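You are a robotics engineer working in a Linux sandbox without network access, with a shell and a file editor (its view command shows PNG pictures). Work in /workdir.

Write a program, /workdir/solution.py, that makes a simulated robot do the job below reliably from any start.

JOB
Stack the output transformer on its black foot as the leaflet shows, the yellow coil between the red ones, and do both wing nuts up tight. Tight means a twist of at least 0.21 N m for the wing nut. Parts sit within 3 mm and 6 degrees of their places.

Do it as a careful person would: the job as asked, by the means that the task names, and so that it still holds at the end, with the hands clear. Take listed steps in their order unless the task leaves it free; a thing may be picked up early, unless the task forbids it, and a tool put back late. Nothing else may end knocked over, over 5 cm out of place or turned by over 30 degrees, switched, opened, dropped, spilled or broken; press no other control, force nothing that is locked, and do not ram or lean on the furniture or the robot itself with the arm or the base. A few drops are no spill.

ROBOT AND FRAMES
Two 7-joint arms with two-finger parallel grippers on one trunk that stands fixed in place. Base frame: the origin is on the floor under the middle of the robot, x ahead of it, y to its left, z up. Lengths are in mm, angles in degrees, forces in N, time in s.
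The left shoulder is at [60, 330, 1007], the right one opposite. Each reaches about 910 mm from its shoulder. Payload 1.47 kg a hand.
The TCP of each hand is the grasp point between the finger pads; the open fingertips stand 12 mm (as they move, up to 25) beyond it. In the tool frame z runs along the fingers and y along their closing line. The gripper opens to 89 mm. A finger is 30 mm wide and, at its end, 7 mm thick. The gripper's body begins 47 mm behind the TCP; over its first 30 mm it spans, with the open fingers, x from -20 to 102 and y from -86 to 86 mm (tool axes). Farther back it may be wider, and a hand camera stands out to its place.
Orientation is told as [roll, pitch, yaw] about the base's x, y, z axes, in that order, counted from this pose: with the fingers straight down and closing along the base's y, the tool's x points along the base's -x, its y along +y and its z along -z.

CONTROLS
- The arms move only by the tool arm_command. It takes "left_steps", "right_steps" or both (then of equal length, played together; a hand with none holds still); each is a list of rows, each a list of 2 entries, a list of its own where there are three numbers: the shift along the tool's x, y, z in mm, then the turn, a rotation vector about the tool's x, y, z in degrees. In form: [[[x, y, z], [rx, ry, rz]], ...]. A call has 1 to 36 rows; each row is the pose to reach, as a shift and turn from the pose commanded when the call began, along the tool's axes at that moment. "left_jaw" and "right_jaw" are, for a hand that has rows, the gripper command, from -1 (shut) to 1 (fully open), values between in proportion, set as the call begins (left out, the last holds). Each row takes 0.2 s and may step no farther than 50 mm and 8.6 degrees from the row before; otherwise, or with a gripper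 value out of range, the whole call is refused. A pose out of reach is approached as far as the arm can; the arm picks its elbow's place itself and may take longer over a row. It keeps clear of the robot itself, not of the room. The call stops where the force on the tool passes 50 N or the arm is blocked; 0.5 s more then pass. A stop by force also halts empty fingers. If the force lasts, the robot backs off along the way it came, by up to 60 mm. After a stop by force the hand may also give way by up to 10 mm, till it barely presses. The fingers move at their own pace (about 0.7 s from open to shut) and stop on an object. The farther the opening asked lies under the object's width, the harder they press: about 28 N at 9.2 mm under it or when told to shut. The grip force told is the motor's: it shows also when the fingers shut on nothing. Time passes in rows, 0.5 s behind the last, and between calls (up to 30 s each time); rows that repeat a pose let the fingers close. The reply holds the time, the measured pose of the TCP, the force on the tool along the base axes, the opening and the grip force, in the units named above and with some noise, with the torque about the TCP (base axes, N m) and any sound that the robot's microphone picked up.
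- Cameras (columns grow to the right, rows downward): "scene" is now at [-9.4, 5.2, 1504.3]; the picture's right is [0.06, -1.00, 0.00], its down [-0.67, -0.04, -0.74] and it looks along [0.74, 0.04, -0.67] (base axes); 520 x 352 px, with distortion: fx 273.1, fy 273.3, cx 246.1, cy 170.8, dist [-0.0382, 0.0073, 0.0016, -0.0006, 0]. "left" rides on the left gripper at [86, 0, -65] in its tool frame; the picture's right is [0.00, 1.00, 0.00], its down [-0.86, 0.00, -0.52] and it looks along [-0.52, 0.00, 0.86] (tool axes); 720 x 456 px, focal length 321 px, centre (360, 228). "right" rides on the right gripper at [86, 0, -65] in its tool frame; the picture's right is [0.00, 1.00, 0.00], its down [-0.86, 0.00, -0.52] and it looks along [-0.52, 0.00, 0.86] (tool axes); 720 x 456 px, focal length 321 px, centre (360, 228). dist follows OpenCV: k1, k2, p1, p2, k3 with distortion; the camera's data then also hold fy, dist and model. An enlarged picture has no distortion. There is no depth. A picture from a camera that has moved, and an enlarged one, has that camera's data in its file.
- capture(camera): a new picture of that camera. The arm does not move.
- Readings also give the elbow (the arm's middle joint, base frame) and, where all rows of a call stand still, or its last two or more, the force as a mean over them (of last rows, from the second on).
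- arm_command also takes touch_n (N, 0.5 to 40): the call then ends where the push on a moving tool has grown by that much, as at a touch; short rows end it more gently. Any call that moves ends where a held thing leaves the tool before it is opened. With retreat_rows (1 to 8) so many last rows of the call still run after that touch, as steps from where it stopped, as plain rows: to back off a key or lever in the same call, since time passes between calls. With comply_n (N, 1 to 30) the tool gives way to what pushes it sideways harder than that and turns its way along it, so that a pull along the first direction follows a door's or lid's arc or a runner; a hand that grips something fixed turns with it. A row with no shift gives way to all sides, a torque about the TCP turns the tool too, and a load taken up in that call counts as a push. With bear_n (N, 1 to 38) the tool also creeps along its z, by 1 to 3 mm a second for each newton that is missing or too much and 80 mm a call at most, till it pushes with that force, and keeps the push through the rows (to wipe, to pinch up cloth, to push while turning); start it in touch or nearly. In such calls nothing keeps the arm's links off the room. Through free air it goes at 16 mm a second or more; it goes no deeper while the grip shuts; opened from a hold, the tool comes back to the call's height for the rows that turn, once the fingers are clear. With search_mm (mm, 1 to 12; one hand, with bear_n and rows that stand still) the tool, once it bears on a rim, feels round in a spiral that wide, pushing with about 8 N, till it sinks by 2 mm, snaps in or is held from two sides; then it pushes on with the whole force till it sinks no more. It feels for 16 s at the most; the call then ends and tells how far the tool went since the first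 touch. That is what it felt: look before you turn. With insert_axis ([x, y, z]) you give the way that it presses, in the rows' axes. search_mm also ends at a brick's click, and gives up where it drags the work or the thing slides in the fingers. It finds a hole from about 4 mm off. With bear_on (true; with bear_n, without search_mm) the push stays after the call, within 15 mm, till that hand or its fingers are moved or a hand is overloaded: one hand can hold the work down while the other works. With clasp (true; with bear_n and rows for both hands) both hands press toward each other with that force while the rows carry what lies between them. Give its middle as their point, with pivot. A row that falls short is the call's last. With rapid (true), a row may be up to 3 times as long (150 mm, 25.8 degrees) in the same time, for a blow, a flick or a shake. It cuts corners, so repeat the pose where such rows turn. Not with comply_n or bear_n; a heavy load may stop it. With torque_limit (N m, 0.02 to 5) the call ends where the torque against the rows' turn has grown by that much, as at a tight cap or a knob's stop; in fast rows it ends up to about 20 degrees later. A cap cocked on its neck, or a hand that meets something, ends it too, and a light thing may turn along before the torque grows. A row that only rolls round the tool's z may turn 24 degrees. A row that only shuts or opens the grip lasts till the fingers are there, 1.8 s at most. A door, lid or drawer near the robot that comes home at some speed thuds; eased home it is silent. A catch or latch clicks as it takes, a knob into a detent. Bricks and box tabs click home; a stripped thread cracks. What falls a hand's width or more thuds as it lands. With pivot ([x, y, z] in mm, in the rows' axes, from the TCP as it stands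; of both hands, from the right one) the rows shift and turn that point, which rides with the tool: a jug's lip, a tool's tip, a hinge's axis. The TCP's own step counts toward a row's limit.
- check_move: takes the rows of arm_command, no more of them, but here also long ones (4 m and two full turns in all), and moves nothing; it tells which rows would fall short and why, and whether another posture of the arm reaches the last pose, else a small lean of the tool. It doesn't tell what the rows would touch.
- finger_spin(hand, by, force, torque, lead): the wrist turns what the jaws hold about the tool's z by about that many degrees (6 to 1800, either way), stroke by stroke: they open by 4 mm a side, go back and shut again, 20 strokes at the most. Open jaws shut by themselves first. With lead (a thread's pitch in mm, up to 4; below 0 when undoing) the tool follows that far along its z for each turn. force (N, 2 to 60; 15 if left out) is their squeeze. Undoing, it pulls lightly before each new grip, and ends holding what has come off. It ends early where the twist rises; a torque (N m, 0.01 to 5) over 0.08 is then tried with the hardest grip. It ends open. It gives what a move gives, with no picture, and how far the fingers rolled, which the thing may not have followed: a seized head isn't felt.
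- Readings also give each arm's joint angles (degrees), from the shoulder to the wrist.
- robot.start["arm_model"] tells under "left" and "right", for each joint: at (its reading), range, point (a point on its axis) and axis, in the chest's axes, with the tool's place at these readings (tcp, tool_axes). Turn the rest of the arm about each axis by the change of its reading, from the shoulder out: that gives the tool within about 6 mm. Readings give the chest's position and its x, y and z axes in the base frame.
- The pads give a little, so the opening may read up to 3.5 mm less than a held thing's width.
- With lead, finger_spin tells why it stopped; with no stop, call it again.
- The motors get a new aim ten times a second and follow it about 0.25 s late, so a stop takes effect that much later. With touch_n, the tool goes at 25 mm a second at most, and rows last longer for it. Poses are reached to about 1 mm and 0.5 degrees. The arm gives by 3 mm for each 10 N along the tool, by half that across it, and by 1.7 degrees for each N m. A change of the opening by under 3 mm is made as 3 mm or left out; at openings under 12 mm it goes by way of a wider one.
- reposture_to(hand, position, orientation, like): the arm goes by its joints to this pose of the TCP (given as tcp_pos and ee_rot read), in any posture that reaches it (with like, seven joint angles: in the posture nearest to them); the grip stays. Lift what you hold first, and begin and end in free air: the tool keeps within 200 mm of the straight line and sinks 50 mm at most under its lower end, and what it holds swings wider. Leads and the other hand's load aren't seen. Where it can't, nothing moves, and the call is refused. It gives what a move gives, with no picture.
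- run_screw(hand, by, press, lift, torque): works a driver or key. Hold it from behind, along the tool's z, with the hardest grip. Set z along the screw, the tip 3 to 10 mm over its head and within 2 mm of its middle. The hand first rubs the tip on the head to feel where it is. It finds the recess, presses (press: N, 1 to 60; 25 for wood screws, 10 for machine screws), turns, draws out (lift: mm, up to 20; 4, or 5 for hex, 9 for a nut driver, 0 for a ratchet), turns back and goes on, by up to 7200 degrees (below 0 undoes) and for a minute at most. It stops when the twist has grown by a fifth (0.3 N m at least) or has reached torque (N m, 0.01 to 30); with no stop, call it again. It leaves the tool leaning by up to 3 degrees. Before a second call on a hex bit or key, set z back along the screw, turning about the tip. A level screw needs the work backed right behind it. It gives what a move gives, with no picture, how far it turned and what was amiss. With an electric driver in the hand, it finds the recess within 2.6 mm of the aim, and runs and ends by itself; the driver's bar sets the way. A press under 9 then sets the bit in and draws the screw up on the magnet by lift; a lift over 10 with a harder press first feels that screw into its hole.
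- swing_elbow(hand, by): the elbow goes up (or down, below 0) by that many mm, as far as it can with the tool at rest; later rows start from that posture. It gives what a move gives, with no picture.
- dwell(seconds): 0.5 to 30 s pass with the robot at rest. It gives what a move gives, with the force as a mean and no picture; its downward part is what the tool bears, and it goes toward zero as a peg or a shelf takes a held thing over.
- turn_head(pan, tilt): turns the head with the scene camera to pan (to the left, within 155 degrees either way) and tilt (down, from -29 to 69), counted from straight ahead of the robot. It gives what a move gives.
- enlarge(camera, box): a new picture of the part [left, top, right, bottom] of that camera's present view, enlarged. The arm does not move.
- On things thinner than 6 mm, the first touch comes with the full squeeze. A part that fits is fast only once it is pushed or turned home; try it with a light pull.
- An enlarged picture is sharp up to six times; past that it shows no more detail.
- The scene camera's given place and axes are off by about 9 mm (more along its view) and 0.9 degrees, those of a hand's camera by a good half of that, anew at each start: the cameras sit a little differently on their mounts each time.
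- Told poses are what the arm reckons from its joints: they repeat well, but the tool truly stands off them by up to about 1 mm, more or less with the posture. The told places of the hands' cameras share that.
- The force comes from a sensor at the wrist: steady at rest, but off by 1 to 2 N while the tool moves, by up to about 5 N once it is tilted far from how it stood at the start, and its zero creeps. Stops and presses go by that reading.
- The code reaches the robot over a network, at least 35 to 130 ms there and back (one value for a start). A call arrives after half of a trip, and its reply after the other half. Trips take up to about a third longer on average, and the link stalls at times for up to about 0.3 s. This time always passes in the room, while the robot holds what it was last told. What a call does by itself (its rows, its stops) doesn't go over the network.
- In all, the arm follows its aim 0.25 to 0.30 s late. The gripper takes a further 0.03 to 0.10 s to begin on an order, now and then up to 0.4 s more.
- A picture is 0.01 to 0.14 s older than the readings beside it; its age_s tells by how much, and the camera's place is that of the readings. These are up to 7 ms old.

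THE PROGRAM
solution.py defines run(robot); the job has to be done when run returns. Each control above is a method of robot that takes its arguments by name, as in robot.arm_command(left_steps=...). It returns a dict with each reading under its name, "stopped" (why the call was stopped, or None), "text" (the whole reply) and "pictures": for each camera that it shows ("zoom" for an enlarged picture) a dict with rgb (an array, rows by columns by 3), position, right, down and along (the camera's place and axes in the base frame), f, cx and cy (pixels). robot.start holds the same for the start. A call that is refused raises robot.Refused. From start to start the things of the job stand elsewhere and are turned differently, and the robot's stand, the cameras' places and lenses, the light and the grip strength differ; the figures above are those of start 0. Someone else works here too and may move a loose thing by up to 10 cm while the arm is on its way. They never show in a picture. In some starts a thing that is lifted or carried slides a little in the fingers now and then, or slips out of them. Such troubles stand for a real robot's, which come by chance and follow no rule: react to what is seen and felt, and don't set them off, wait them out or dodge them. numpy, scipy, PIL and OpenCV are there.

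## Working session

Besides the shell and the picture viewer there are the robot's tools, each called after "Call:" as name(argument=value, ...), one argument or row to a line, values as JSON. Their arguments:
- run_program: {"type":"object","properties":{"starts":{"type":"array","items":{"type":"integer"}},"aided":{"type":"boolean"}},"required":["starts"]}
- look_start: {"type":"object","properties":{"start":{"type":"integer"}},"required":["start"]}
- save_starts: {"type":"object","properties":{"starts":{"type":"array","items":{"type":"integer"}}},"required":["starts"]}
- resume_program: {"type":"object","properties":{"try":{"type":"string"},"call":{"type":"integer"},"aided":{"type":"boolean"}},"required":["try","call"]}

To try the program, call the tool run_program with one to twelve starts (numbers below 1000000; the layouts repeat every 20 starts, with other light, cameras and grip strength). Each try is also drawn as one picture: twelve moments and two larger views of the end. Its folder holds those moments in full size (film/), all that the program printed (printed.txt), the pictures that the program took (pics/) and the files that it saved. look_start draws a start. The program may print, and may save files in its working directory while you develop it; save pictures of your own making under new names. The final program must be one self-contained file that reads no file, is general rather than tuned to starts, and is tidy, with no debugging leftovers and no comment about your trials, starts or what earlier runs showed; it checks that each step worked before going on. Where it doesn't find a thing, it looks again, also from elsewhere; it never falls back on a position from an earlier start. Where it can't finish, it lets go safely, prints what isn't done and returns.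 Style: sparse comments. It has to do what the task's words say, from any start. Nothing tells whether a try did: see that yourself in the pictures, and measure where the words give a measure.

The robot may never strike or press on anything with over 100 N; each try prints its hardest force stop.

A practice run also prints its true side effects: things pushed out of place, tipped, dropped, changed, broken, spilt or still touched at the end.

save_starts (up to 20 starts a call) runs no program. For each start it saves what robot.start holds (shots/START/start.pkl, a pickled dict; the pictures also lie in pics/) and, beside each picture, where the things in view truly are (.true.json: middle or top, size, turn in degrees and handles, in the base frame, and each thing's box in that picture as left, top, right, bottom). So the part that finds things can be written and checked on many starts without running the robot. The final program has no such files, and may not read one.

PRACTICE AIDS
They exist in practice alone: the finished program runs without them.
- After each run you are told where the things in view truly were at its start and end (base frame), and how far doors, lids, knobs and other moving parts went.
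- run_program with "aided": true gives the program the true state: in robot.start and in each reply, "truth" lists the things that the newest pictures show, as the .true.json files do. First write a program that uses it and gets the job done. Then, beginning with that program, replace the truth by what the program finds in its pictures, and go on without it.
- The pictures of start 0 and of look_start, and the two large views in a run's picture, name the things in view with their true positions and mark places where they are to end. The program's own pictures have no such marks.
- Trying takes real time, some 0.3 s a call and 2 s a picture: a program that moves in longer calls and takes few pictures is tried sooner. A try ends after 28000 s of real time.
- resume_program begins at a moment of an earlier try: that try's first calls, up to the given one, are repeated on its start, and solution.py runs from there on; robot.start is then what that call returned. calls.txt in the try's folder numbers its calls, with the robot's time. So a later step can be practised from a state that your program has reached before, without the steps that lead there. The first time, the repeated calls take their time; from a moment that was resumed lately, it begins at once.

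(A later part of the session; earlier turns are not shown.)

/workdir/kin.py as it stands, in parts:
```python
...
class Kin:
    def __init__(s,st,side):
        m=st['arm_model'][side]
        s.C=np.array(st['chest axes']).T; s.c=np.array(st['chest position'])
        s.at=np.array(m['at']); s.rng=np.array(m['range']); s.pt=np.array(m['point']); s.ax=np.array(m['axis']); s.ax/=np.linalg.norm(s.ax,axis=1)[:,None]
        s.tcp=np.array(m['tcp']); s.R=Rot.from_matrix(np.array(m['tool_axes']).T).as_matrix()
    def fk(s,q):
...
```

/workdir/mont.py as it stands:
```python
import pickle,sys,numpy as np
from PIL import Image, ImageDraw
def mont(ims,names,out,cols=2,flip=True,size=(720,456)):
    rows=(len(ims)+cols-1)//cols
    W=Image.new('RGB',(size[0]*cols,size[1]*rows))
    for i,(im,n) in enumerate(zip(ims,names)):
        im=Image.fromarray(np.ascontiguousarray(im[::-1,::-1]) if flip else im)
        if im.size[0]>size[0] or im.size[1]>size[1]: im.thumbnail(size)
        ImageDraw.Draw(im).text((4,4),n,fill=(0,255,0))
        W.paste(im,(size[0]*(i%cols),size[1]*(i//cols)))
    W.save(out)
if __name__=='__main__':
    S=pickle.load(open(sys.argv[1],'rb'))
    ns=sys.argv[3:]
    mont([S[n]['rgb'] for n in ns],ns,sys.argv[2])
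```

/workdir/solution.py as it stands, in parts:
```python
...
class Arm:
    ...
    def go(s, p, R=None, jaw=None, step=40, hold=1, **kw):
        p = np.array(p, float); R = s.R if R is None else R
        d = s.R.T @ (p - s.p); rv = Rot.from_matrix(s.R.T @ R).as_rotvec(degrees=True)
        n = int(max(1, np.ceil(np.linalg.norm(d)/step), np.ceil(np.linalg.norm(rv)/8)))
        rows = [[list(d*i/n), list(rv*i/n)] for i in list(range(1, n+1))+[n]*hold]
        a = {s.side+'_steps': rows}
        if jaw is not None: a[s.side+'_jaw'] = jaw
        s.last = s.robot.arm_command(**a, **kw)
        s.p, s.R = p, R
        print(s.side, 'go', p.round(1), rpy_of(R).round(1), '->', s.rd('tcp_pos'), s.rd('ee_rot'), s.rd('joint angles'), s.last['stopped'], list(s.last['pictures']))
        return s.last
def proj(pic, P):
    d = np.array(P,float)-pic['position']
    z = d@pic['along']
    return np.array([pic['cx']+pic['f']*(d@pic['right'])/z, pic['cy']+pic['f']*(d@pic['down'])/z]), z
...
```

```bash
cd /workdir; cat > base.py <<'E'
import numpy as np, cv2, pickle
from scipy.spatial.transform import Rotation as Rot
np.set_printoptions(precision=2,suppress=True,linewidth=200)
R0 = np.diag([-1.0, 1.0, -1.0])
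def rot_of(rpy): return Rot.from_euler('xyz', rpy, degrees=True).as_matrix() @ R0
def rpy_of(R): return Rot.from_matrix(R @ R0).as_euler('xyz', degrees=True)
def rv(v): return Rot.from_rotvec(v,degrees=True).as_matrix()
def logr(R): return Rot.from_matrix(R).as_rotvec(degrees=True)
def proj(pic, P):
    d = np.array(P,float)-pic['position']
    z = d@pic['along']
    return np.stack([pic['cx']+pic['f']*(d@pic['right'])/z, pic['cy']+pic['f']*(d@pic['down'])/z],-1), z
class Kin:
    def __init__(s,st,side):
        m=st['arm_model'][side]; s.sg = 1 if side=='right' else -1
        s.C=np.array(st['chest axes']).T; s.c=np.array(st['chest position'])
        s.at=np.array(m['at']); s.rng=np.array(m['range']); s.pt=np.array(m['point']); s.ax=np.array(m['axis']); s.ax/=np.linalg.norm(s.ax,axis=1)[:,None]
        s.tcp=np.array(m['tcp']); s.R=Rot.from_matrix(np.array(m['tool_axes']).T).as_matrix()
        s.sh=s.C@s.pt[0]+s.c
    def fk(s,q):
        R=s.C.copy(); t=s.c.copy(); P=[];A=[]
        Rs=Rot.from_rotvec(s.ax*np.radians(q-s.at)[:,None]).as_matrix()
        for i in range(7):
            P.append(R@s.pt[i]+t); A.append(R@s.ax[i])
            t=t+R@(s.pt[i]-Rs[i]@s.pt[i]); R=R@Rs[i]
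        return R@s.tcp+t,R@s.R,np.array(P),np.array(A)
    def margin(s,p,R):
        w=p-246.8*R[:,2]-s.sh; a=w@R[:,2]
        return 648.8-np.hypot(a,np.sqrt(w@w-a*a)-76)
    def ik(s,p,R,q=None):
        if q is None:
            az=np.degrees(np.arctan2(*(p-246.8*R[:,2]-s.sh)[1::-1])); yaw=np.degrees(np.arctan2(-R[0,1],R[1,1]))
            q=np.array([s.sg*az,30,0,80,0,70,s.sg*((az-yaw)%360-180)])
        q=np.array(q,float)
        for it in range(100):
            t,Rt,P,A=s.fk(q)
            e=np.r_[p-t,200*np.radians(logr(R@Rt.T))]
            if np.linalg.norm(e)<.05: break
            J=np.vstack([np.cross(A,t-P).T,200*A.T]); J[:,2]*=.2
            dq=np.degrees(J.T@np.linalg.solve(J@J.T+25*np.eye(6),e)); dq[2]*=.2
            q=np.clip(q+dq/max(1,abs(dq).max()/10),s.rng[:,0],s.rng[:,1])
        return q,np.linalg.norm(e)
class Arm:
    def __init__(s, robot, side):
        s.robot, s.side = robot, side
        s.last = robot.start
        s.kin=Kin(robot.start,side) if 'arm_model' in robot.start else None
    def rd(s, k): return np.array(s.last[s.side+'_'+k])
    @property
    def p(s): return s.rd('tcp_pos')
    @property
    def R(s): return rot_of(s.rd('ee_rot'))
    def show(s,what,p=None,R=None):
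        print(s.side[0], what, '->', s.p, s.rd('ee_rot'), '' if p is None else f'err {s.p-p} {logr(s.R@R.T)}','F',s.rd('contact_force'),'T',s.rd('ft_torque'),'w',s.rd('gripper_width'),s.rd('finger_force'), 'q',s.rd('joint angles').round().astype(int), s.last['stopped'] or '')
    def go(s, p, R=None, jaw=None, step=40, hold=1, quiet=False, **kw):
        p = np.array(p, float); R = s.R if R is None else R
        d = s.R.T @ (p - s.p); r = logr(s.R.T @ R)
        n = int(max(1, np.ceil(np.linalg.norm(d)/step), np.ceil(np.linalg.norm(r)/8)))
        rows = [[list(d*i/n), list(r*i/n)] for i in list(range(1, n+1))+[n]*hold]
        a = {s.side+'_steps': rows}
        if jaw is not None: a[s.side+'_jaw'] = float(jaw)
        s.last = s.robot.arm_command(**a, **kw)
        if not quiet: s.show('go',p,R)
        return s.last
    def jaw(s,w,n=5):
        s.last=s.robot.arm_command(**{s.side+'_steps':[[[0,0,0],[0,0,0]]]*n, s.side+'_jaw':float(np.clip(w/44.5-1,-1,1))})
        s.show('jaw %g'%w)
    def post(s,p,R):
        p=np.array(p,float); q,e=s.kin.ik(p,R)
        s.last=s.robot.reposture_to(hand=s.side,position=list(p),orientation=list(rpy_of(R)),like=list(q))
        s.show(f'post {q.round()} {e:.2f}',p,R)
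    def shot(s,P=None,half=None):
        pic = s.robot.capture(camera=s.side)['pictures'][s.side] if P is None or not hasattr(s,'pic') or s.picat is not s.last else s.pic
        s.pic=pic; s.picat=s.last
        if P is not None:
            (u,v),z = proj(pic,P); w = max(half*pic['f']/z,60); h = w*456/720
            box=[int(max(0,u-w)),int(max(0,v-h)),int(min(720,u+w)),int(min(456,v+h))]
            pic=s.robot.enlarge(camera=s.side, box=box)['pictures']['zoom']
        pic=dict(pic); pic['p']=s.p; pic['R']=s.R; pic['w']=s.rd('gripper_width')
        return pic
E
python3 - <<'E'
from base import *
for s in range(20):
    st=pickle.load(open(f'shots/{s}/start.pkl','rb'))
    o=[]
    for c in ['left','right']:
        pic=st['pictures'][c]; R=rot_of(st[c+'_ee_rot'])
        o.append((pic['f'],pic['cx'],pic['cy'],'dist' in pic,R.T@(pic['position']-st[c+'_tcp_pos']),(R.T@pic['along']*100)))
    if s<6 or o[0][3] or o[1][3]: print(s,o, st['pictures']['scene']['f'],st['pictures']['scene'].get('dist'))
k=Kin(st,'left')
for z in [795,820,850,880]:
    print(z,[round(k.margin(np.array([696,-50,z]),rot_of([0,t,90])),1) for t in [0,5,10,12,15,20,25]])
k=Kin(st,'right')
for z in [865,885]:
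    print(z,[round(k.margin(np.array([696,4,z]),rot_of([0,-t,27])),1) for t in [0,1,2,3]])
E
cat base.py > solution.py; cat >> solution.py <<'E'
def run(robot):
    L, R = Arm(robot,'left'), Arm(robot,'right')
    S={}
    L.post([550,100,950],rot_of([0,0,180])); print(L.last['text'])
    R.post([510,-150,980],rot_of([0,-59,90]))
    for i in range(3): R.go([510,-150,980],rot_of([0,-59,90]))
    for w in [89,54,25,14,0]:
        L.jaw(w); S['side%d'%w]=R.shot(); S['side%d'%w]['L']=(L.p,L.R,L.rd('gripper_width')); S['own%d'%w]=L.shot()
    L.go([510,100,950],rot_of([0,0,270]))
    for w in [0,14,25,34,54,70,89]:
        L.jaw(w); S['front%d'%w]=R.shot(); S['front%d'%w]['L']=(L.p,L.R,L.rd('gripper_width'))
    for d in [[0.3,0,0],[0.3,0,0],[0,0.3,0],[0,0.3,0],[0,0,0.3],[0,0,.3],[0,0,0],[0,0,0],[0,0,0]]:
        L.last=robot.arm_command(left_steps=[[d,[0,0,0]]]); L.show(d)
    pickle.dump(S,open('S.pkl','wb'))
E
```

```text
0 [(321.0, 360.0, 228.0, False, array([ 86.11,   0.85, -64.55]), array([-51.61,   0.11,  85.65])), (321.0, 360.0, 228.0, False, array([ 86.5 ,   0.75, -65.  ]), array([-51.7 ,   0.09,  85.6 ]))] 273.1 [-0.04  0.01  0.   -0.    0.  ]
1 [(321.0, 360.0, 228.0, False, array([ 85.4 ,   0.15, -64.6 ]), array([-51.73,  -0.07,  85.59])), (321.0, 360.0, 228.0, False, array([ 85.8,  -0.2, -64.8]), array([-51.72,  -0.06,  85.59]))] 274.9 [-0.04  0.01  0.   -0.    0.  ]
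2 [(321.0, 360.0, 228.0, False, array([ 86.81,  -0.49, -64.45]), array([-51.66,   0.06,  85.63])), (321.0, 360.0, 228.0, False, array([ 86.4 ,  -0.39, -64.7 ]), array([-51.55,   0.1 ,  85.68]))] 295.2 [-0.04  0.01  0.   -0.    0.  ]
3 [(321.0, 360.0, 228.0, False, array([ 87.4 ,   0.31, -64.6 ]), array([-51.81,   0.03,  85.53])), (321.0, 360.0, 228.0, False, array([ 87.27,   0.2 , -64.71]), array([-51.78,   0.11,  85.54]))] 230.7 [-0.04  0.01  0.   -0.    0.  ]
4 [(321.0, 360.0, 228.0, False, array([ 87.2 ,  -0.24, -64.4 ]), array([-51.6 ,   0.  ,  85.65])), (321.0, 360.0, 228.0, False, array([ 87.4 ,  -0.15, -65.2 ]), array([-51.7 ,   0.07,  85.6 ]))] 231.3 [-0.04  0.01  0.   -0.    0.  ]
5 [(321.0, 360.0, 228.0, False, array([ 85.7,   0.2, -64.3]), array([-51.85,   0.1 ,  85.51])), (321.0, 360.0, 228.0, False, array([ 85.7,   0.3, -64.9]), array([-51.89,   0.12,  85.48]))] 272.0 [-0.04  0.01  0.   -0.    0.  ]
795 [np.float64(-16.7), np.float64(-5.7), np.float64(4.6), np.float64(8.5), np.float64(14.2), np.float64(23.0), np.float64(30.9)]
820 [np.float64(-18.4), np.float64(-7.4), np.float64(3.1), np.float64(7.2), np.float64(13.0), np.float64(22.1), np.float64(30.4)]
850 [np.float64(-21.8), np.float64(-10.6), np.float64(0.1), np.float64(4.3), np.float64(10.3), np.float64(19.8), np.float64(28.5)]
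880 [np.float64(-26.5), np.float64(-15.1), np.float64(-4.2), np.float64(-0.0), np.float64(6.2), np.float64(16.0), np.float64(25.2)]
865 [np.float64(-1.9), np.float64(2.6), np.float64(7.0), np.float64(11.5)]
885 [np.float64(-5.4), np.float64(-0.9), np.float64(3.5), np.float64(8.0)]
```

Call:
run_program(
  starts=[0],
)

```text
start 0: the program ran to its end; ended at 45 s after 44 calls; force stops 0; side effects: none; picture: runs/004_start0/film.png
truly, at the start (base frame, mm): three-legged iron core middle [756.0, 170.0, 782.0], turned -90.0 degrees; red coil middle [706.0, 305.0, 763.0], turned -90.0 degrees; yellow coil middle [788.0, 305.0, 763.0], turned -90.0 degrees; red coil middle [624.0, 305.0, 763.0], turned -90.0 degrees; iron bar middle [656.0, 170.0, 771.0], turned -90.0 degrees; steel clamp channel middle [711.0, -260.0, 768.0], turned -90.0 degrees; terminal strip middle [781.0, -260.0, 770.0], turned -90.0 degrees; white collar middle [641.0, -230.0, 764.0], turned -90.0 degrees; white collar middle [641.0, -290.0, 764.0], turned -90.0 degrees; wing nut middle [691.0, -410.0, 766.0], turned -20.0 degrees; wing nut middle [771.0, -410.0, 766.0], turned 10.0 degrees; teal t-shirt middle [684.0, 491.0, 789.0], its own corners (two of the hem, then the upper outer ends) [[692.0, 398.0, 748.0], [665.0, 502.0, 747.0], [813.0, 411.0, 757.0], [624.0, 422.0, 746.0]], the middle of its top edge [716.0, 602.0, 750.0], 12% lying open; transformer foot middle [696.0, -50.0, 808.0], turned -90.0 degrees; transformer board middle [686.0, -50.0, 758.0], turned -90.0 degrees
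truly, at the end (base frame, mm): three-legged iron core middle [756.0, 170.0, 782.0], turned -90.0 degrees; red coil middle [706.0, 305.0, 763.0], turned -90.0 degrees; yellow coil middle [788.0, 305.0, 763.0], turned -90.0 degrees; red coil middle [624.0, 305.0, 763.0], turned -90.0 degrees; iron bar middle [656.0, 170.0, 771.0], turned -90.0 degrees; steel clamp channel middle [711.0, -260.0, 768.0], turned -90.0 degrees; terminal strip middle [781.0, -260.0, 770.0], turned -90.0 degrees; transformer foot middle [696.0, -50.0, 808.0], turned -90.0 degrees; transformer board middle [686.0, -50.0, 758.0], turned -90.0 degrees
   0  64  25] 
l jaw 0 -> [550.2 100.1 949.9] [ -0.1   0.2 179.9]  F [0.2 0.  0.1] T [0.   0.02 0.  ] w 0.0 22.8 q [ 25  14   0 102   0  64  25] 
l go -> [510.4  99.5 950.3] [ -0.2  -0.2 -89.9] err [ 0.4 -0.5  0.3] [-0.2  0.2  0.1] F [ 0.2 -0.1  0.2] T [0.02 0.03 0.  ] w 0.0 22.8 q [ 32   8  -6 110   1  62 116] 
l jaw 0 -> [510.5  99.5 950.2] [ -0.2  -0.2 -90. ]  F [0.1 0.  0.3] T [-0.01  0.02  0.  ] w 0.0 22.1 q [ 32   8  -6 110   1  62 116] 
l jaw 14 -> [510.5  99.5 950.2] [ -0.2  -0.2 -90. ]  F [0.2 0.1 0.5] T [-0.01  0.02  0.  ] w 13.9 0.0 q [ 32   8  -6 110   1  62 116] 
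l jaw 25 -> [510.5  99.5 950.2] [ -0.2  -0.2 -90. ]  F [0.3 0.  0.2] T [0.   0.04 0.  ] w 24.8 0.2 q [ 32   8  -6 110   1  62 116] 
l jaw 34 -> [510.5  99.5 950.2] [ -0.2  -0.2 -90. ]  F [ 0.3 -0.1  0.2] T [0.01 0.05 0.  ] w 34.0 0.0 q [ 32   8  -6 110   1  62 116] 
l jaw 54 -> [510.5  99.5 950.2] [ -0.2  -0.2 -90. ]  F [0.3 0.  0.1] T [0.   0.05 0.  ] w 54.1 0.0 q [ 32   8  -6 110   1  62 116] 
l jaw 70 -> [510.5  99.5 950.2] [ -0.2  -0.2 -90. ]  F [ 0.1 -0.1  0.3] T [0.02 0.02 0.  ] w 70.0 0.0 q [ 32   8  -6 110   1  62 116] 
l jaw 89 -> [510.5  99.5 950.2] [ -0.2  -0.2 -90. ]  F [ 0.1 -0.2  0.4] T [0.02 0.02 0.  ] w 88.7 0.1 q [ 32   8  -6 110   1  62 116] 
l [0.3, 0, 0] -> [510.5  99.5 950.2] [ -0.2  -0.2 -90. ]  F [ 0.2 -0.1  0.4] T [0.01 0.03 0.  ] w 88.7 0.0 q [ 32   8  -6 110   1  62 116] 
l [0.3, 0, 0] -> [510.1 100.8 950.1] [ -0.2  -0.2 -90. ]  F [0.2 0.  0.1] T [0.   0.03 0.  ] w 88.7 0.1 q [ 32   8  -6 110   1  62 116] 
l [0, 0.3, 0] -> [510.  100.6 950.2] [ -0.2  -0.2 -90. ]  F [0.3 0.  0.2] T [0.   0.04 0.01] w 88.7 0.0 q [ 32   8  -6 110   1  62 116] 
l [0, 0.3, 0] -> [510.  100.6 950.1] [ -0.2  -0.2 -90. ]  F [ 0.  -0.1  0.4] T [0.01 0.01 0.  ] w 88.7 0.1 q [ 32   8  -6 110   1  62 116] 
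l [0, 0, 0.3] -> [510.  100.6 950.1] [ -0.2  -0.2 -90. ]  F [ 0.2 -0.1  0.3] T [0.01 0.03 0.  ] w 88.7 0.0 q [ 32   8  -6 110   1  62 116] 
l [0, 0, 0.3] -> [510.  100.7 949.3] [ -0.2  -0.2 -90. ]  F [ 0.3 -0.2  0.3] T [0.02 0.04 0.01] w 88.7 0.2 q [ 32   8  -6 111   1  62 116] 
l [0, 0, 0] -> [510.  100.7 949.3] [ -0.2  -0.2 -90. ]  F [ 0.2 -0.1  0.3] T [0.01 0.02 0.01] w 88.7 0.0 q [ 32   8  -6 111   1  62 116] 
l [0, 0, 0] -> [510.  100.7 949.3] [ -0.2  -0.2 -90. ]  F [ 0.  -0.2  0.4] T [0.03 0.01 0.  ] w 88.7 0.1 q [ 32   8  -6 111   1  62 116] 
l [0, 0, 0] -> [510.  100.7 949.3] [ -0.2  -0.2 -90. ]  F [ 0.  -0.1  0.3] T [0.02 0.   0.  ] w 88.7 0.0 q [ 32   8  -6 111   1  62 116]
```

```bash
cd /workdir; head -c 2600 runs/004_start0/printed.txt; python3 mont.py runs/004_start0/S.pkl pics/m1.png side89 side25 front89 front25 own54 own14
```

```text
l post [ 25.  14.  -0. 102.  -0.  64.  25.] 0.00 -> [550.5  99.9 949.8] [ -0.1   0.2 180. ] err [ 0.5 -0.1 -0.2] [ 0.1 -0.2  0. ] F [0.1 0.  0.1] T [-0.01  0.01  0.01] w 88.7 0.1 q [ 25  14   0 102   0  64  25] 
time_s: 4.4
left_tcp_pos: [550.5, 99.9, 949.8]
left_ee_rot: [-0.1, 0.2, 180.0]
left_contact_force: [0.1, 0.0, 0.1]
left_ft_torque: [-0.01, 0.01, 0.01]
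left_gripper_width: 88.7
left_finger_force: 0.1
left_joint angles: [25.2, 14.4, 0.0, 101.8, -0.1, 63.7, 25.2]
left_elbow: [171.9, 277.1, 1278.1]
right_tcp_pos: [420.2, -264.7, 1105.3]
right_ee_rot: [0.0, 0.0, -0.1]
right_contact_force: [0.4, -0.2, -0.1]
right_ft_torque: [0.03, 0.06, -0.01]
right_gripper_width: 88.7
right_finger_force: 0.0
right_joint angles: [88.5, -44.5, -49.8, 112.8, -32.7, 98.0, -136.7]
right_elbow: [95.0, -512.0, 1240.1]
chest position: [0.1, 0.0, 1007.1]
chest axes: [[1.0, 0.0, 0.0], [0.0, 1.0, 0.0], [0.0, 0.0, 1.0]]
head pan, tilt: [3.2, 42.3]
r post [ -2.   4.   1. 125.  64.  72.  55.] 0.00 -> [ 510.  -150.6  979.6] [  0.4 -59.1  89.6] err [ 0.  -0.6 -0.4] [ 0.1   0.21 -0.06] F [ 2.4 -1.   0.9] T [-0.04  0.2   0.3 ] w 88.7 0.0 q [ 10   4 -12 125  65  73  55] 
r go -> [ 509.9 -149.2  980.9] [ -0.7 -59.1  90.6] err [-0.1  0.8  0.9] [ 0.1  -0.36 -0.  ] F [ 2.2 -1.1  1. ] T [-0.04  0.18  0.27] w 88.7 0.0 q [ 10   4 -11 125  65  73  55] 
r go -> [ 510.  -150.4  980. ] [  0.2 -58.6  89.9] err [ 0.  -0.4  0. ] [-0.4   0.1   0.07] F [ 2.2 -0.9  1. ] T [-0.06  0.17  0.27] w 88.7 0.0 q [ 10   4 -11 125  64  73  56] 
r go -> [ 510.  -150.5  979.8] [  0.3 -59.1  89.8] err [ 0.  -0.5 -0.2] [0.1  0.15 0.06] F [ 2.1 -0.5  0.8] T [-0.07  0.17  0.27] w 88.7 0.0 q [ 10   4 -11 125  65  73  55] 
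l jaw 89 -> [550.2 100.1 949.9] [ -0.1   0.2 179.9]  F [-0.2  0.  -0.2] T [ 0.   -0.03  0.  ] w 88.7 0.0 q [ 25  14   0 102   0  64  25] 
l jaw 54 -> [550.2 100.1 949.9] [ -0.1   0.2 179.9]  F [ 0.  -0.3  0. ] T [0.04 0.   0.  ] w 54.1 0.0 q [ 25  14   0 102   0  64  25] 
l jaw 25 -> [550.2 100.1 949.9] [ -0.1   0.2 179.9]  F [0.1 0.  0. ] T [0.   0.01 0.01] w 24.8 0.1 q [ 25  14   0 102   0  64  25] 
l jaw 14 -> [550.2 100.1 949.9] [ -0.1   0.2 179.9]  F [ 0.1  0.  -0.2] T [-0.01  0.01  0.  ] w 13.9 0.1 q [ 25  14   0 102   0  64  25] 
l jaw 0 -> [550.2 100.1 949.9] [ -0.1   0.2 179.9]  F [0.2 0.  0.1] T [0.   0.02 0.  ] w 0.0 22.8 q [ 25  14   0 102   0  64  25] 
l go -> [510.4  99.5 950.3] [ -0.2  -0.2 -89.9] err [ 0.4 -0.5  0.3] [-0.2  0.2  0.1] F [ 0.2 -0.1  0.2] T [0.02 0.03 0.  ] w 0.0 22.8 q [ 32   8  -6 110   1  62 116] 
l jaw 0 -> [510.5  99.5 950.2] [ -0.2  -0.2 -90. ]  F [0.1 0.  0.3] T [-0
```

View /workdir/pics/m1.png

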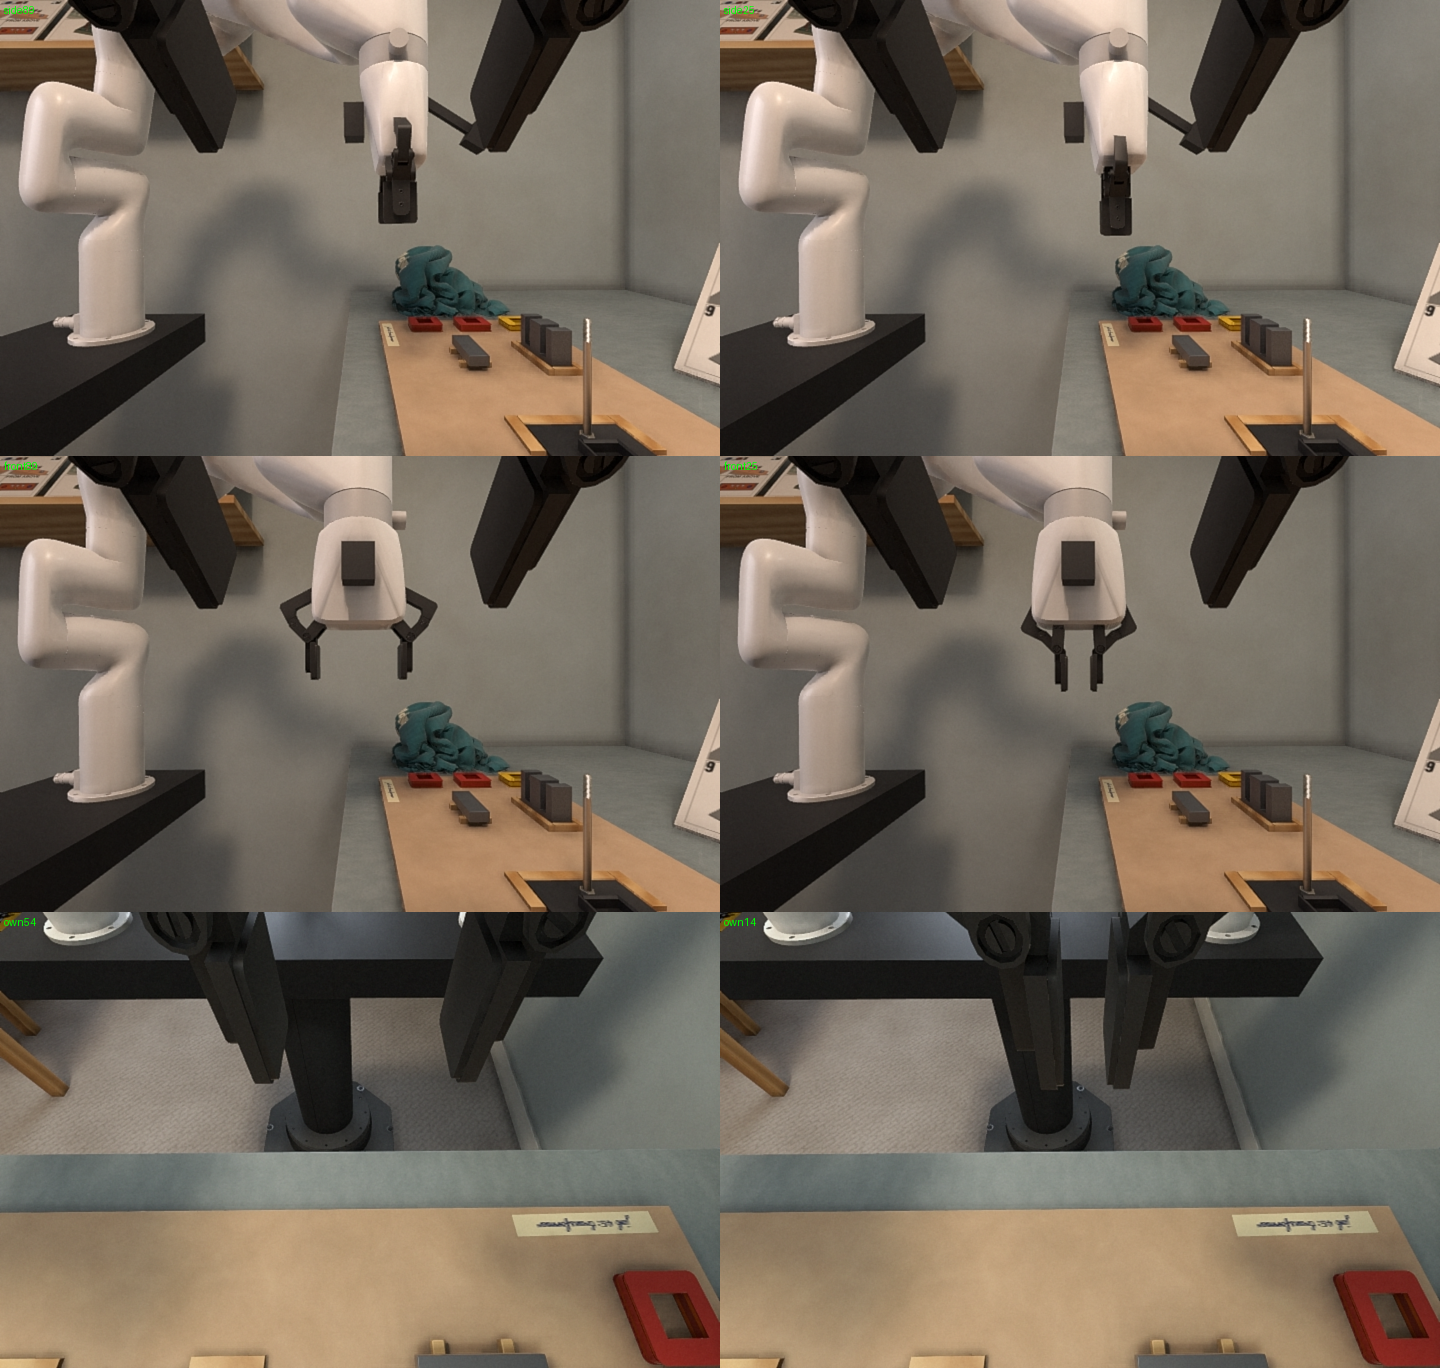

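```bash
cd /workdir; cat > t.py <<'E'
from base import *
from PIL import Image, ImageDraw
S=pickle.load(open('runs/004_start0/S.pkl','rb'))
for k,pic in S.items():
    R=pic['R']; d=pic['position']-pic['p']
    print(k,R.T@d, 'base off', d-R@np.array([86,0,-65]), R.T@pic['along']*100,R.T@pic['right']*100, pic['age_s'])
def plane(pic,o,a,b,ra,rb,res):
    A=np.arange(ra[0],ra[1],res);B=np.arange(rb[0],rb[1],res)
    P=o+A[None,:,None]*a+B[:,None,None]*b
    uv,_=proj(pic,P); im=cv2.remap(pic['rgb'],(uv[...,0]-.5).astype('f4'),(uv[...,1]-.5).astype('f4'),cv2.INTER_CUBIC)
    im=Image.fromarray((255*(im/255.)**.6).astype('u1'));d=ImageDraw.Draw(im)
    for x in range(int(np.ceil(ra[0]/20))*20,int(ra[1]),20):
        d.line([((x-ra[0])/res,0),((x-ra[0])/res,2000)],fill=(0,200,0)); d.text(((x-ra[0])/res+2,2),str(x),fill=(255,255,0))
    for y in range(int(np.ceil(rb[0]/20))*20,int(rb[1]),20):
        d.line([(0,(y-rb[0])/res),(2000,(y-rb[0])/res)],fill=(0,200,0)); d.text((2,(y-rb[0])/res+2),str(y),fill=(255,255,0))
    return im
W=Image.new('RGB',(1500,680))
p,R,w=S['side25']['L']; W.paste(plane(S['side25'],p,R[:,0],R[:,2],(-70,120),(-160,40),.3),(0,0))
p,R,w=S['front54']['L']; W.paste(plane(S['front54'],p,R[:,1],R[:,2],(-100,100),(-160,40),.3),(700,0))
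W.save('pics/m1.png')
E
python3 t.py
```

```text
side89 [ 85.73   0.09 -64.18] base off [-0.09  0.84 -0.19] [-51.71   0.05  85.59] [ -0.01 100.    -0.06] 0.087
own89 [ 86.53  -0.56 -64.6 ] base off [ 0.53  0.56 -0.4 ] [-51.79   0.07  85.54] [  0.04 100.    -0.06] 0.099
side54 [ 85.73   0.09 -64.18] base off [-0.09  0.84 -0.19] [-51.71   0.05  85.59] [ -0.   100.    -0.06] 0.103
own54 [ 86.53  -0.56 -64.6 ] base off [ 0.53  0.56 -0.4 ] [-51.79   0.07  85.55] [  0.04 100.    -0.06] 0.081
side25 [ 85.73   0.09 -64.18] base off [-0.09  0.84 -0.19] [-51.71   0.05  85.59] [ -0.01 100.    -0.06] 0.109
own25 [ 86.53  -0.56 -64.6 ] base off [ 0.53  0.56 -0.4 ] [-51.79   0.08  85.55] [  0.05 100.    -0.05] 0.087
side14 [ 85.68   0.09 -64.1 ] base off [-0.09  0.94 -0.19] [-51.71   0.05  85.59] [ -0.   100.    -0.06] 0.092
own14 [ 86.53  -0.56 -64.6 ] base off [ 0.53  0.56 -0.4 ] [-51.79   0.07  85.54] [  0.04 100.    -0.05] 0.094
side0 [ 85.68   0.09 -64.1 ] base off [-0.09  0.94 -0.19] [-51.71   0.05  85.59] [ -0.01 100.    -0.06] 0.085
own0 [ 86.53  -0.56 -64.6 ] base off [ 0.53  0.56 -0.4 ] [-51.79   0.07  85.55] [  0.04 100.    -0.05] 0.097
front0 [ 85.76   0.09 -64.05] base off [-0.09  0.94 -0.29] [-51.71   0.06  85.59] [ -0.   100.    -0.07] 0.109
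front14 [ 85.76   0.09 -64.05] base off [-0.09  0.94 -0.29] [-51.71   0.06  85.59] [ -0.   100.    -0.07] 0.109
front25 [ 85.68   0.09 -64.1 ] base off [-0.09  0.94 -0.19] [-51.71   0.06  85.59] [ -0.   100.    -0.07] 0.079
front34 [ 85.76   0.09 -64.05] base off [-0.09  0.94 -0.29] [-51.71   0.06  85.59] [ -0.   100.    -0.07] 0.102
front54 [ 85.76   0.09 -64.05] base off [-0.09  0.94 -0.29] [-51.71   0.06  85.59] [ -0.   100.    -0.07] 0.081
front70 [ 85.76   0.09 -64.05] base off [-0.09  0.94 -0.29] [-51.71   0.06  85.59] [ -0.   100.    -0.07] 0.104
front89 [ 85.76   0.09 -64.05] base off [-0.09  0.94 -0.29] [-51.71   0.06  85.59] [ -0.   100.    -0.07] 0.094
```

View /workdir/pics/m1.png

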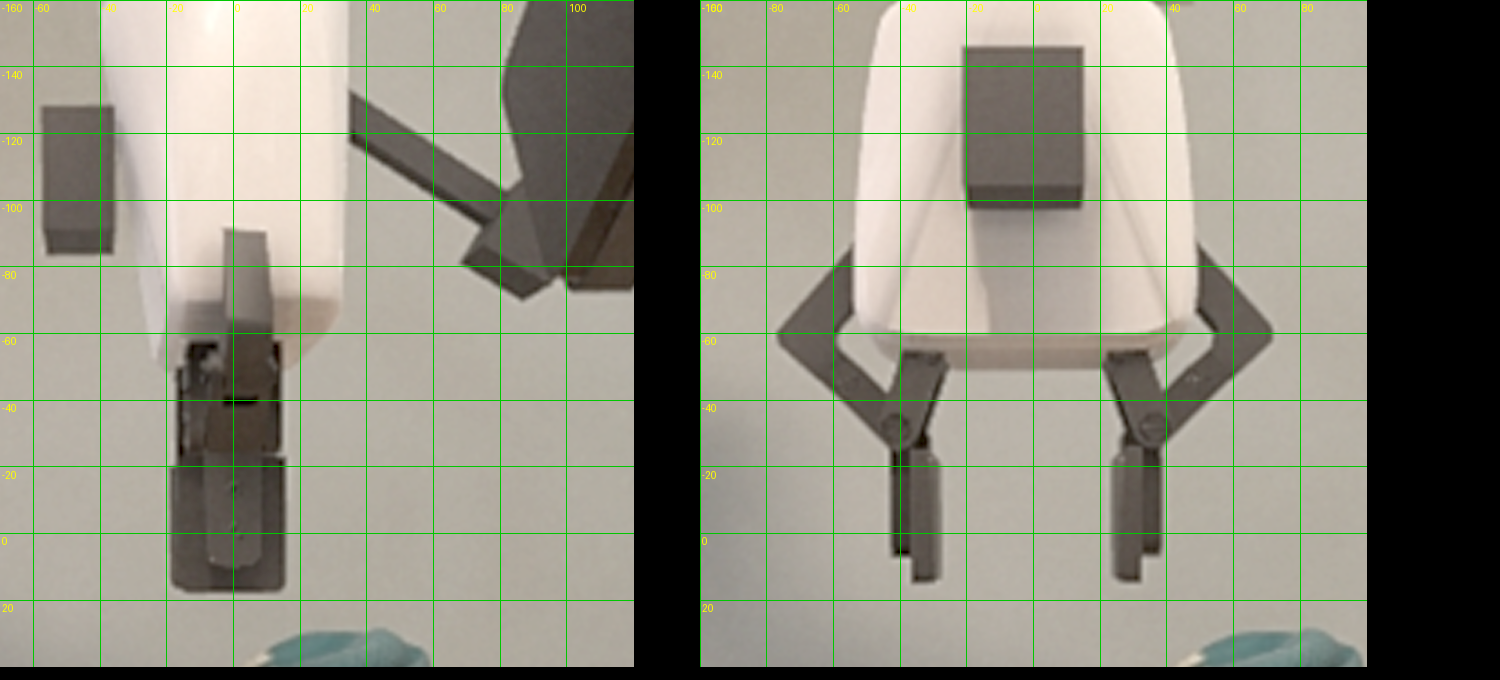

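```bash
cd /workdir; cat > t.py <<'E'
from base import *
from PIL import Image, ImageDraw
S=pickle.load(open('runs/003_start0/S.pkl','rb'))
def plane(pic,o,a,b,ra,rb,res,g=5):
    A=np.arange(ra[0],ra[1],res);B=np.arange(rb[0],rb[1],res)
    P=np.array(o)+A[None,:,None]*np.array(a)+B[:,None,None]*np.array(b)
    uv,_=proj(pic,P); im=cv2.remap(pic['rgb'],(uv[...,0]-.5).astype('f4'),(uv[...,1]-.5).astype('f4'),cv2.INTER_CUBIC)
    im=Image.fromarray((255*(im/255.)**.6).astype('u1'));d=ImageDraw.Draw(im)
    for x in range(int(np.ceil(ra[0]/g))*g,int(ra[1]),g):
        d.line([((x-ra[0])/res,0),((x-ra[0])/res,8)],fill=(0,200,0)); d.text(((x-ra[0])/res+2,2),str(x),fill=(255,255,0))
    for y in range(int(np.ceil(rb[0]/g))*g,int(rb[1]),g):
        d.line([(0,(y-rb[0])/res),(8,(y-rb[0])/res)],fill=(0,200,0)); d.text((2,(y-rb[0])/res+2),str(y),fill=(255,255,0))
    return im
if __name__=='__main__':
  W=Image.new('RGB',(1500,1400))
  a,b=[0,-1,0],[-1,0,0]
  W.paste(plane(S['footA_pocket'],[696,-50,767],a,b,(-75,75),(-22,23),.1),(0,0))
  W.paste(plane(S['coilA_r2'],[706,305,769],a,b,(-30,30),(-32,33),.1),(0,450))
  W.paste(plane(S['chanA_strip'],[781,-260,768],a,b,(-15,75),(-20,25),.1),(600,450))
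  W.paste(plane(S['chanA_chan'],[711,-260,774],a,b,(-15,75),(-20,25),.1),(600,900))
  W.paste(plane(S['chanA_col'],[641,-290,771],a,b,(-15,15),(-15,15),.1),(0,1100))
  W.paste(plane(S['nutB_n1'],[691,-410,766],a,b,(-15,15),(-15,15),.1),(300,1100))
  W.save('pics/m1.png')
E
python3 t.py
```

```text
(no output)
```

View /workdir/pics/m1.png

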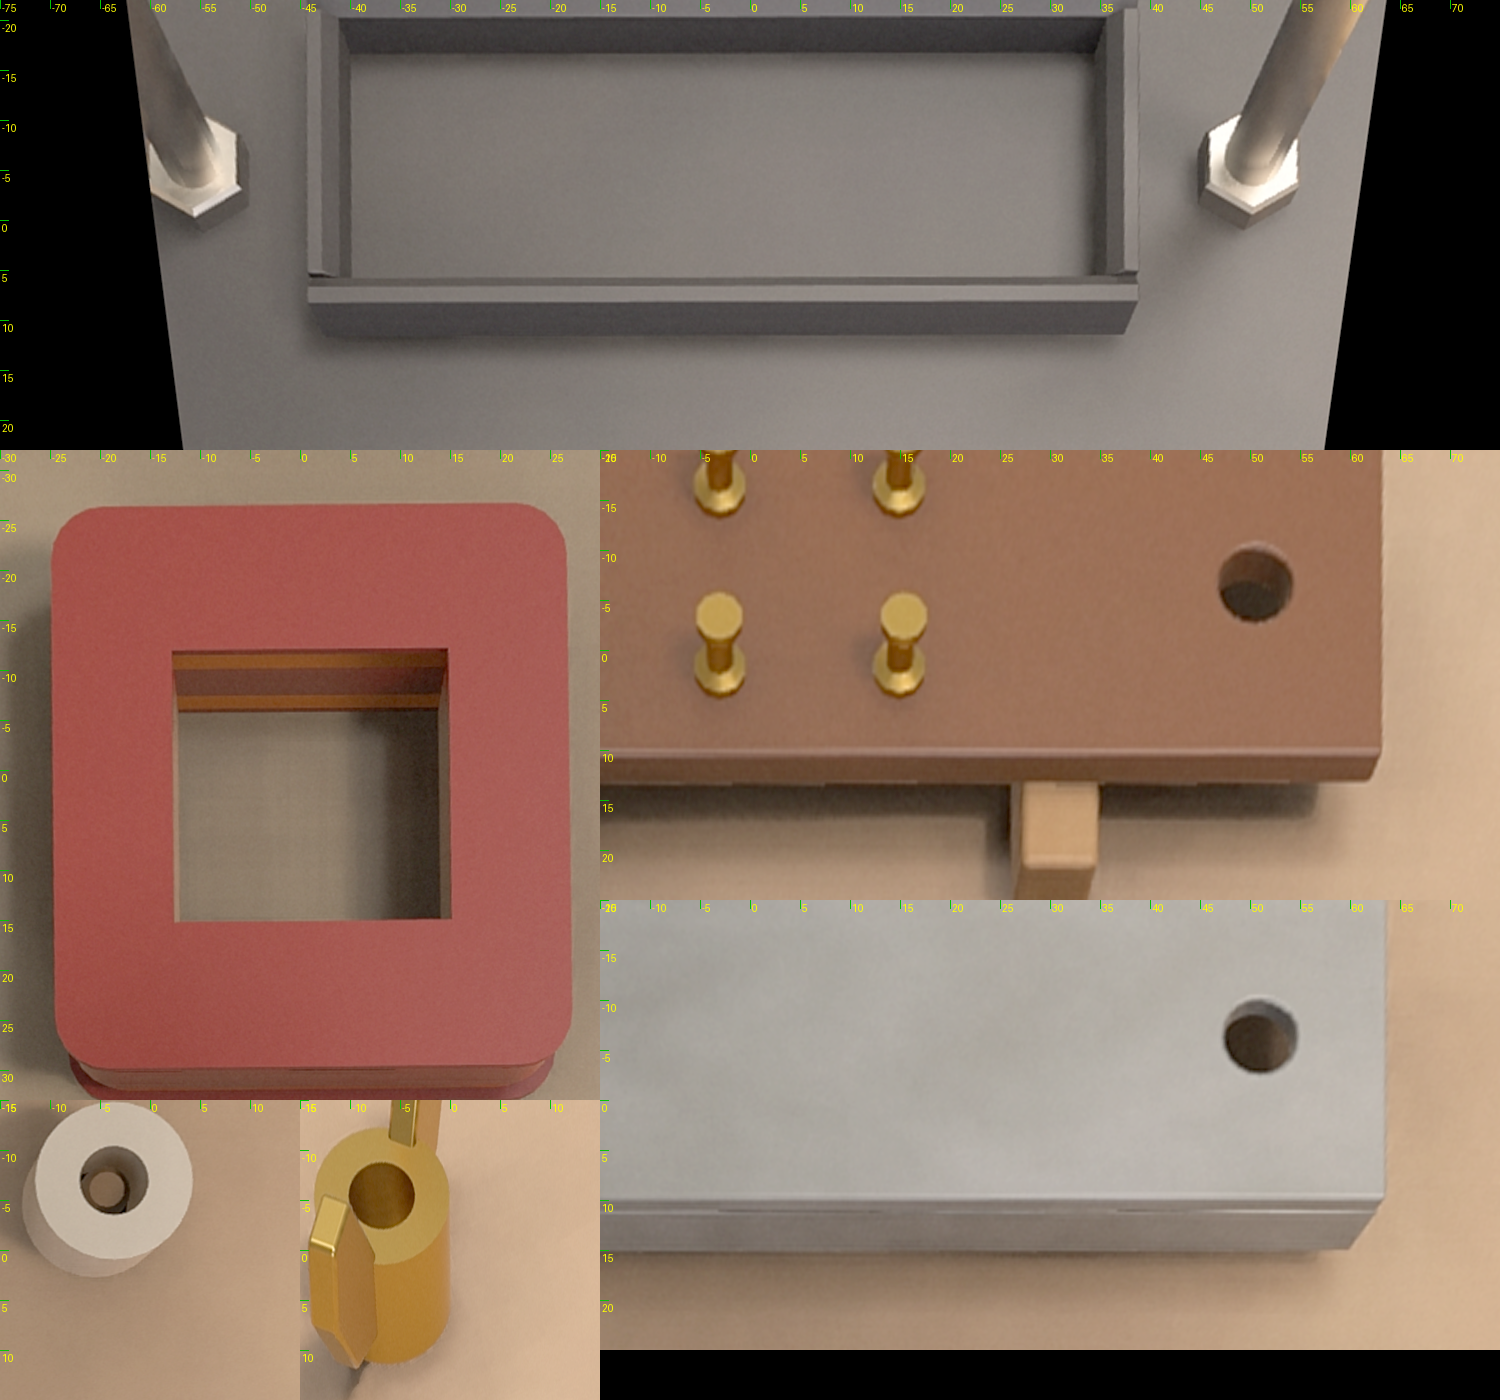

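```bash
cd /workdir; python3 - <<'E'
s=open('base.py').read()
s=s[:s.index('    def shot(')]+'''    def shot(s,P=None,half=None):
        if P is None: pic = s.robot.capture(camera=s.side)['pictures'][s.side]
        else:
            R=s.R; c=dict(position=s.p+R@[86,0,-65],right=R[:,1],down=R@[-.856,0,-.517],along=R@[-.517,0,.856],f=321,cx=360,cy=228)
            (u,v),z = proj(c,P); w = min(max(half*321/z,60),360); h = w*456/720
            if not(0<u<720 and 0<v<456): return None
            u=np.clip(u,w,720-w); v=np.clip(v,h,456-h)
            pic=s.robot.enlarge(camera=s.side, box=[int(u-w),int(v-h),int(u+w),int(v+h)])['pictures']['zoom']
        pic=dict(pic); pic['p']=s.p; pic['R']=s.R; pic['w']=s.rd('gripper_width'); pic['side']=s.side
        return pic
'''
open('base.py','w').write(s)
E
cat base.py > solution.py; cat >> solution.py <<'E'
def run(robot):
    L, R = Arm(robot,'left'), Arm(robot,'right')
    S={}
    L.post([330,450,1050],rot_of([0,0,180])); R.post([330,-450,1050],rot_of([0,0,180]))
    robot.turn_head(pan=0,tilt=45)
    S['scene']=robot.capture(camera='scene')['pictures']['scene']
    def station(A,name,p,poses,items):
        for i,(dp,rpy) in enumerate(poses):
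            Rm=rot_of(rpy); pp=np.array(p,float)+dp
            if A.kin.margin(pp,Rm)<2: print('skip',name,i); continue
            if np.linalg.norm(logr(A.R.T@Rm))>170: print('big turn')
            A.go(pp,Rm,hold=2)
            S[f'{name}{i}']=A.shot()
            for nm,P,half in items:
                z=A.shot(P,half)
                if z: S[f'{name}{i}_{nm}']=z
    O=np.zeros(3)
    four=[(O,[0,0,40]),(O,[0,0,90]),(O,[0,0,180]),(O,[0,0,270]),(O,[0,0,320])]
    R.go([600,-200,950],rot_of([0,0,180]))
    station(R,'foot',[690,-50,890],[(O,[0,0,90]),(O,[0,0,180]),(O,[0,0,270]),(O,[0,0,350]),([-20,0,5],[0,-20,330]),([0,20,0],[0,25,90]),([0,0,0],[0,25,180])],[('all',[696,-50,765],90),('s1',[696,-104,850],25),('s2',[696,4,850],25)])
    station(R,'chan',[720,-260,860],four[1:]+[([-40,0,-10],[0,-25,330])],[('chan',[711,-260,770],85),('strip',[781,-260,770],85),('col',[641,-290,765],20)])
    R.go([720,-410,880],rot_of([0,0,180]))
    station(R,'nut',[720,-410,830],[(O,[0,0,90]),(O,[0,0,180]),(O,[0,0,270]),(O,[0,0,330]),([-20,-20,-15],[0,-30,270])],[('n1',[691,-410,766],28),('n2',[771,-410,766],28)])
    R.go([650,-300,920],rot_of([0,0,270]))
    R.go([696,-50,920],rot_of([0,0,270])); R.go([696,-50,890])
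    for ax in range(3):
        out=[]
        for sg in [1]*8+[-1]*12+[1]*4:
            d=np.zeros(3); d[ax]=.2*sg
            R.last=robot.arm_command(right_steps=[[list(d),[0,0,0]]]); out.append(R.p)
        print('right tool axis',ax); print((np.array(out)-[696,-50,890]).T.round(1))
    R.go([500,-350,1000],rot_of([0,0,180]))
    L.go([600,200,950],rot_of([0,0,180]))
    station(L,'core',[710,170,860],[(O,[0,0,20]),(O,[0,0,90]),(O,[0,0,180]),(O,[0,0,270]),([-10,0,0],[0,25,180]),([-20,0,0],[0,-25,30])],[('core',[756,170,785],60),('bar',[656,170,775],60)])
    station(L,'coil',[700,305,850],[(O,[0,0,20]),(O,[0,0,90]),([0,0,20],[0,0,180]),([0,-20,20],[0,0,130]),([-20,0,0],[0,-25,30])],[('r1',[624,305,765],55),('r2',[706,305,765],55),('y',[788,305,765],55)])
    L.go([600,200,920],rot_of([0,13,90]))
    L.go([620,-50,900]); S['lfoot0']=L.shot(); 
    L.go([696,-50,885],rot_of([0,15,90])); S['lfoot1']=L.shot()
    for ax in range(3):
        out=[]
        for sg in [1]*8+[-1]*12+[1]*4:
            d=np.zeros(3); d[ax]=.2*sg
            L.last=robot.arm_command(left_steps=[[list(d),[0,0,0]]]); out.append(L.p)
        print('left tool axis',ax); print((np.array(out)-[696,-50,885]).T.round(1))
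    pickle.dump(S,open('S.pkl','wb'))
E
```

```text
(no output)
```

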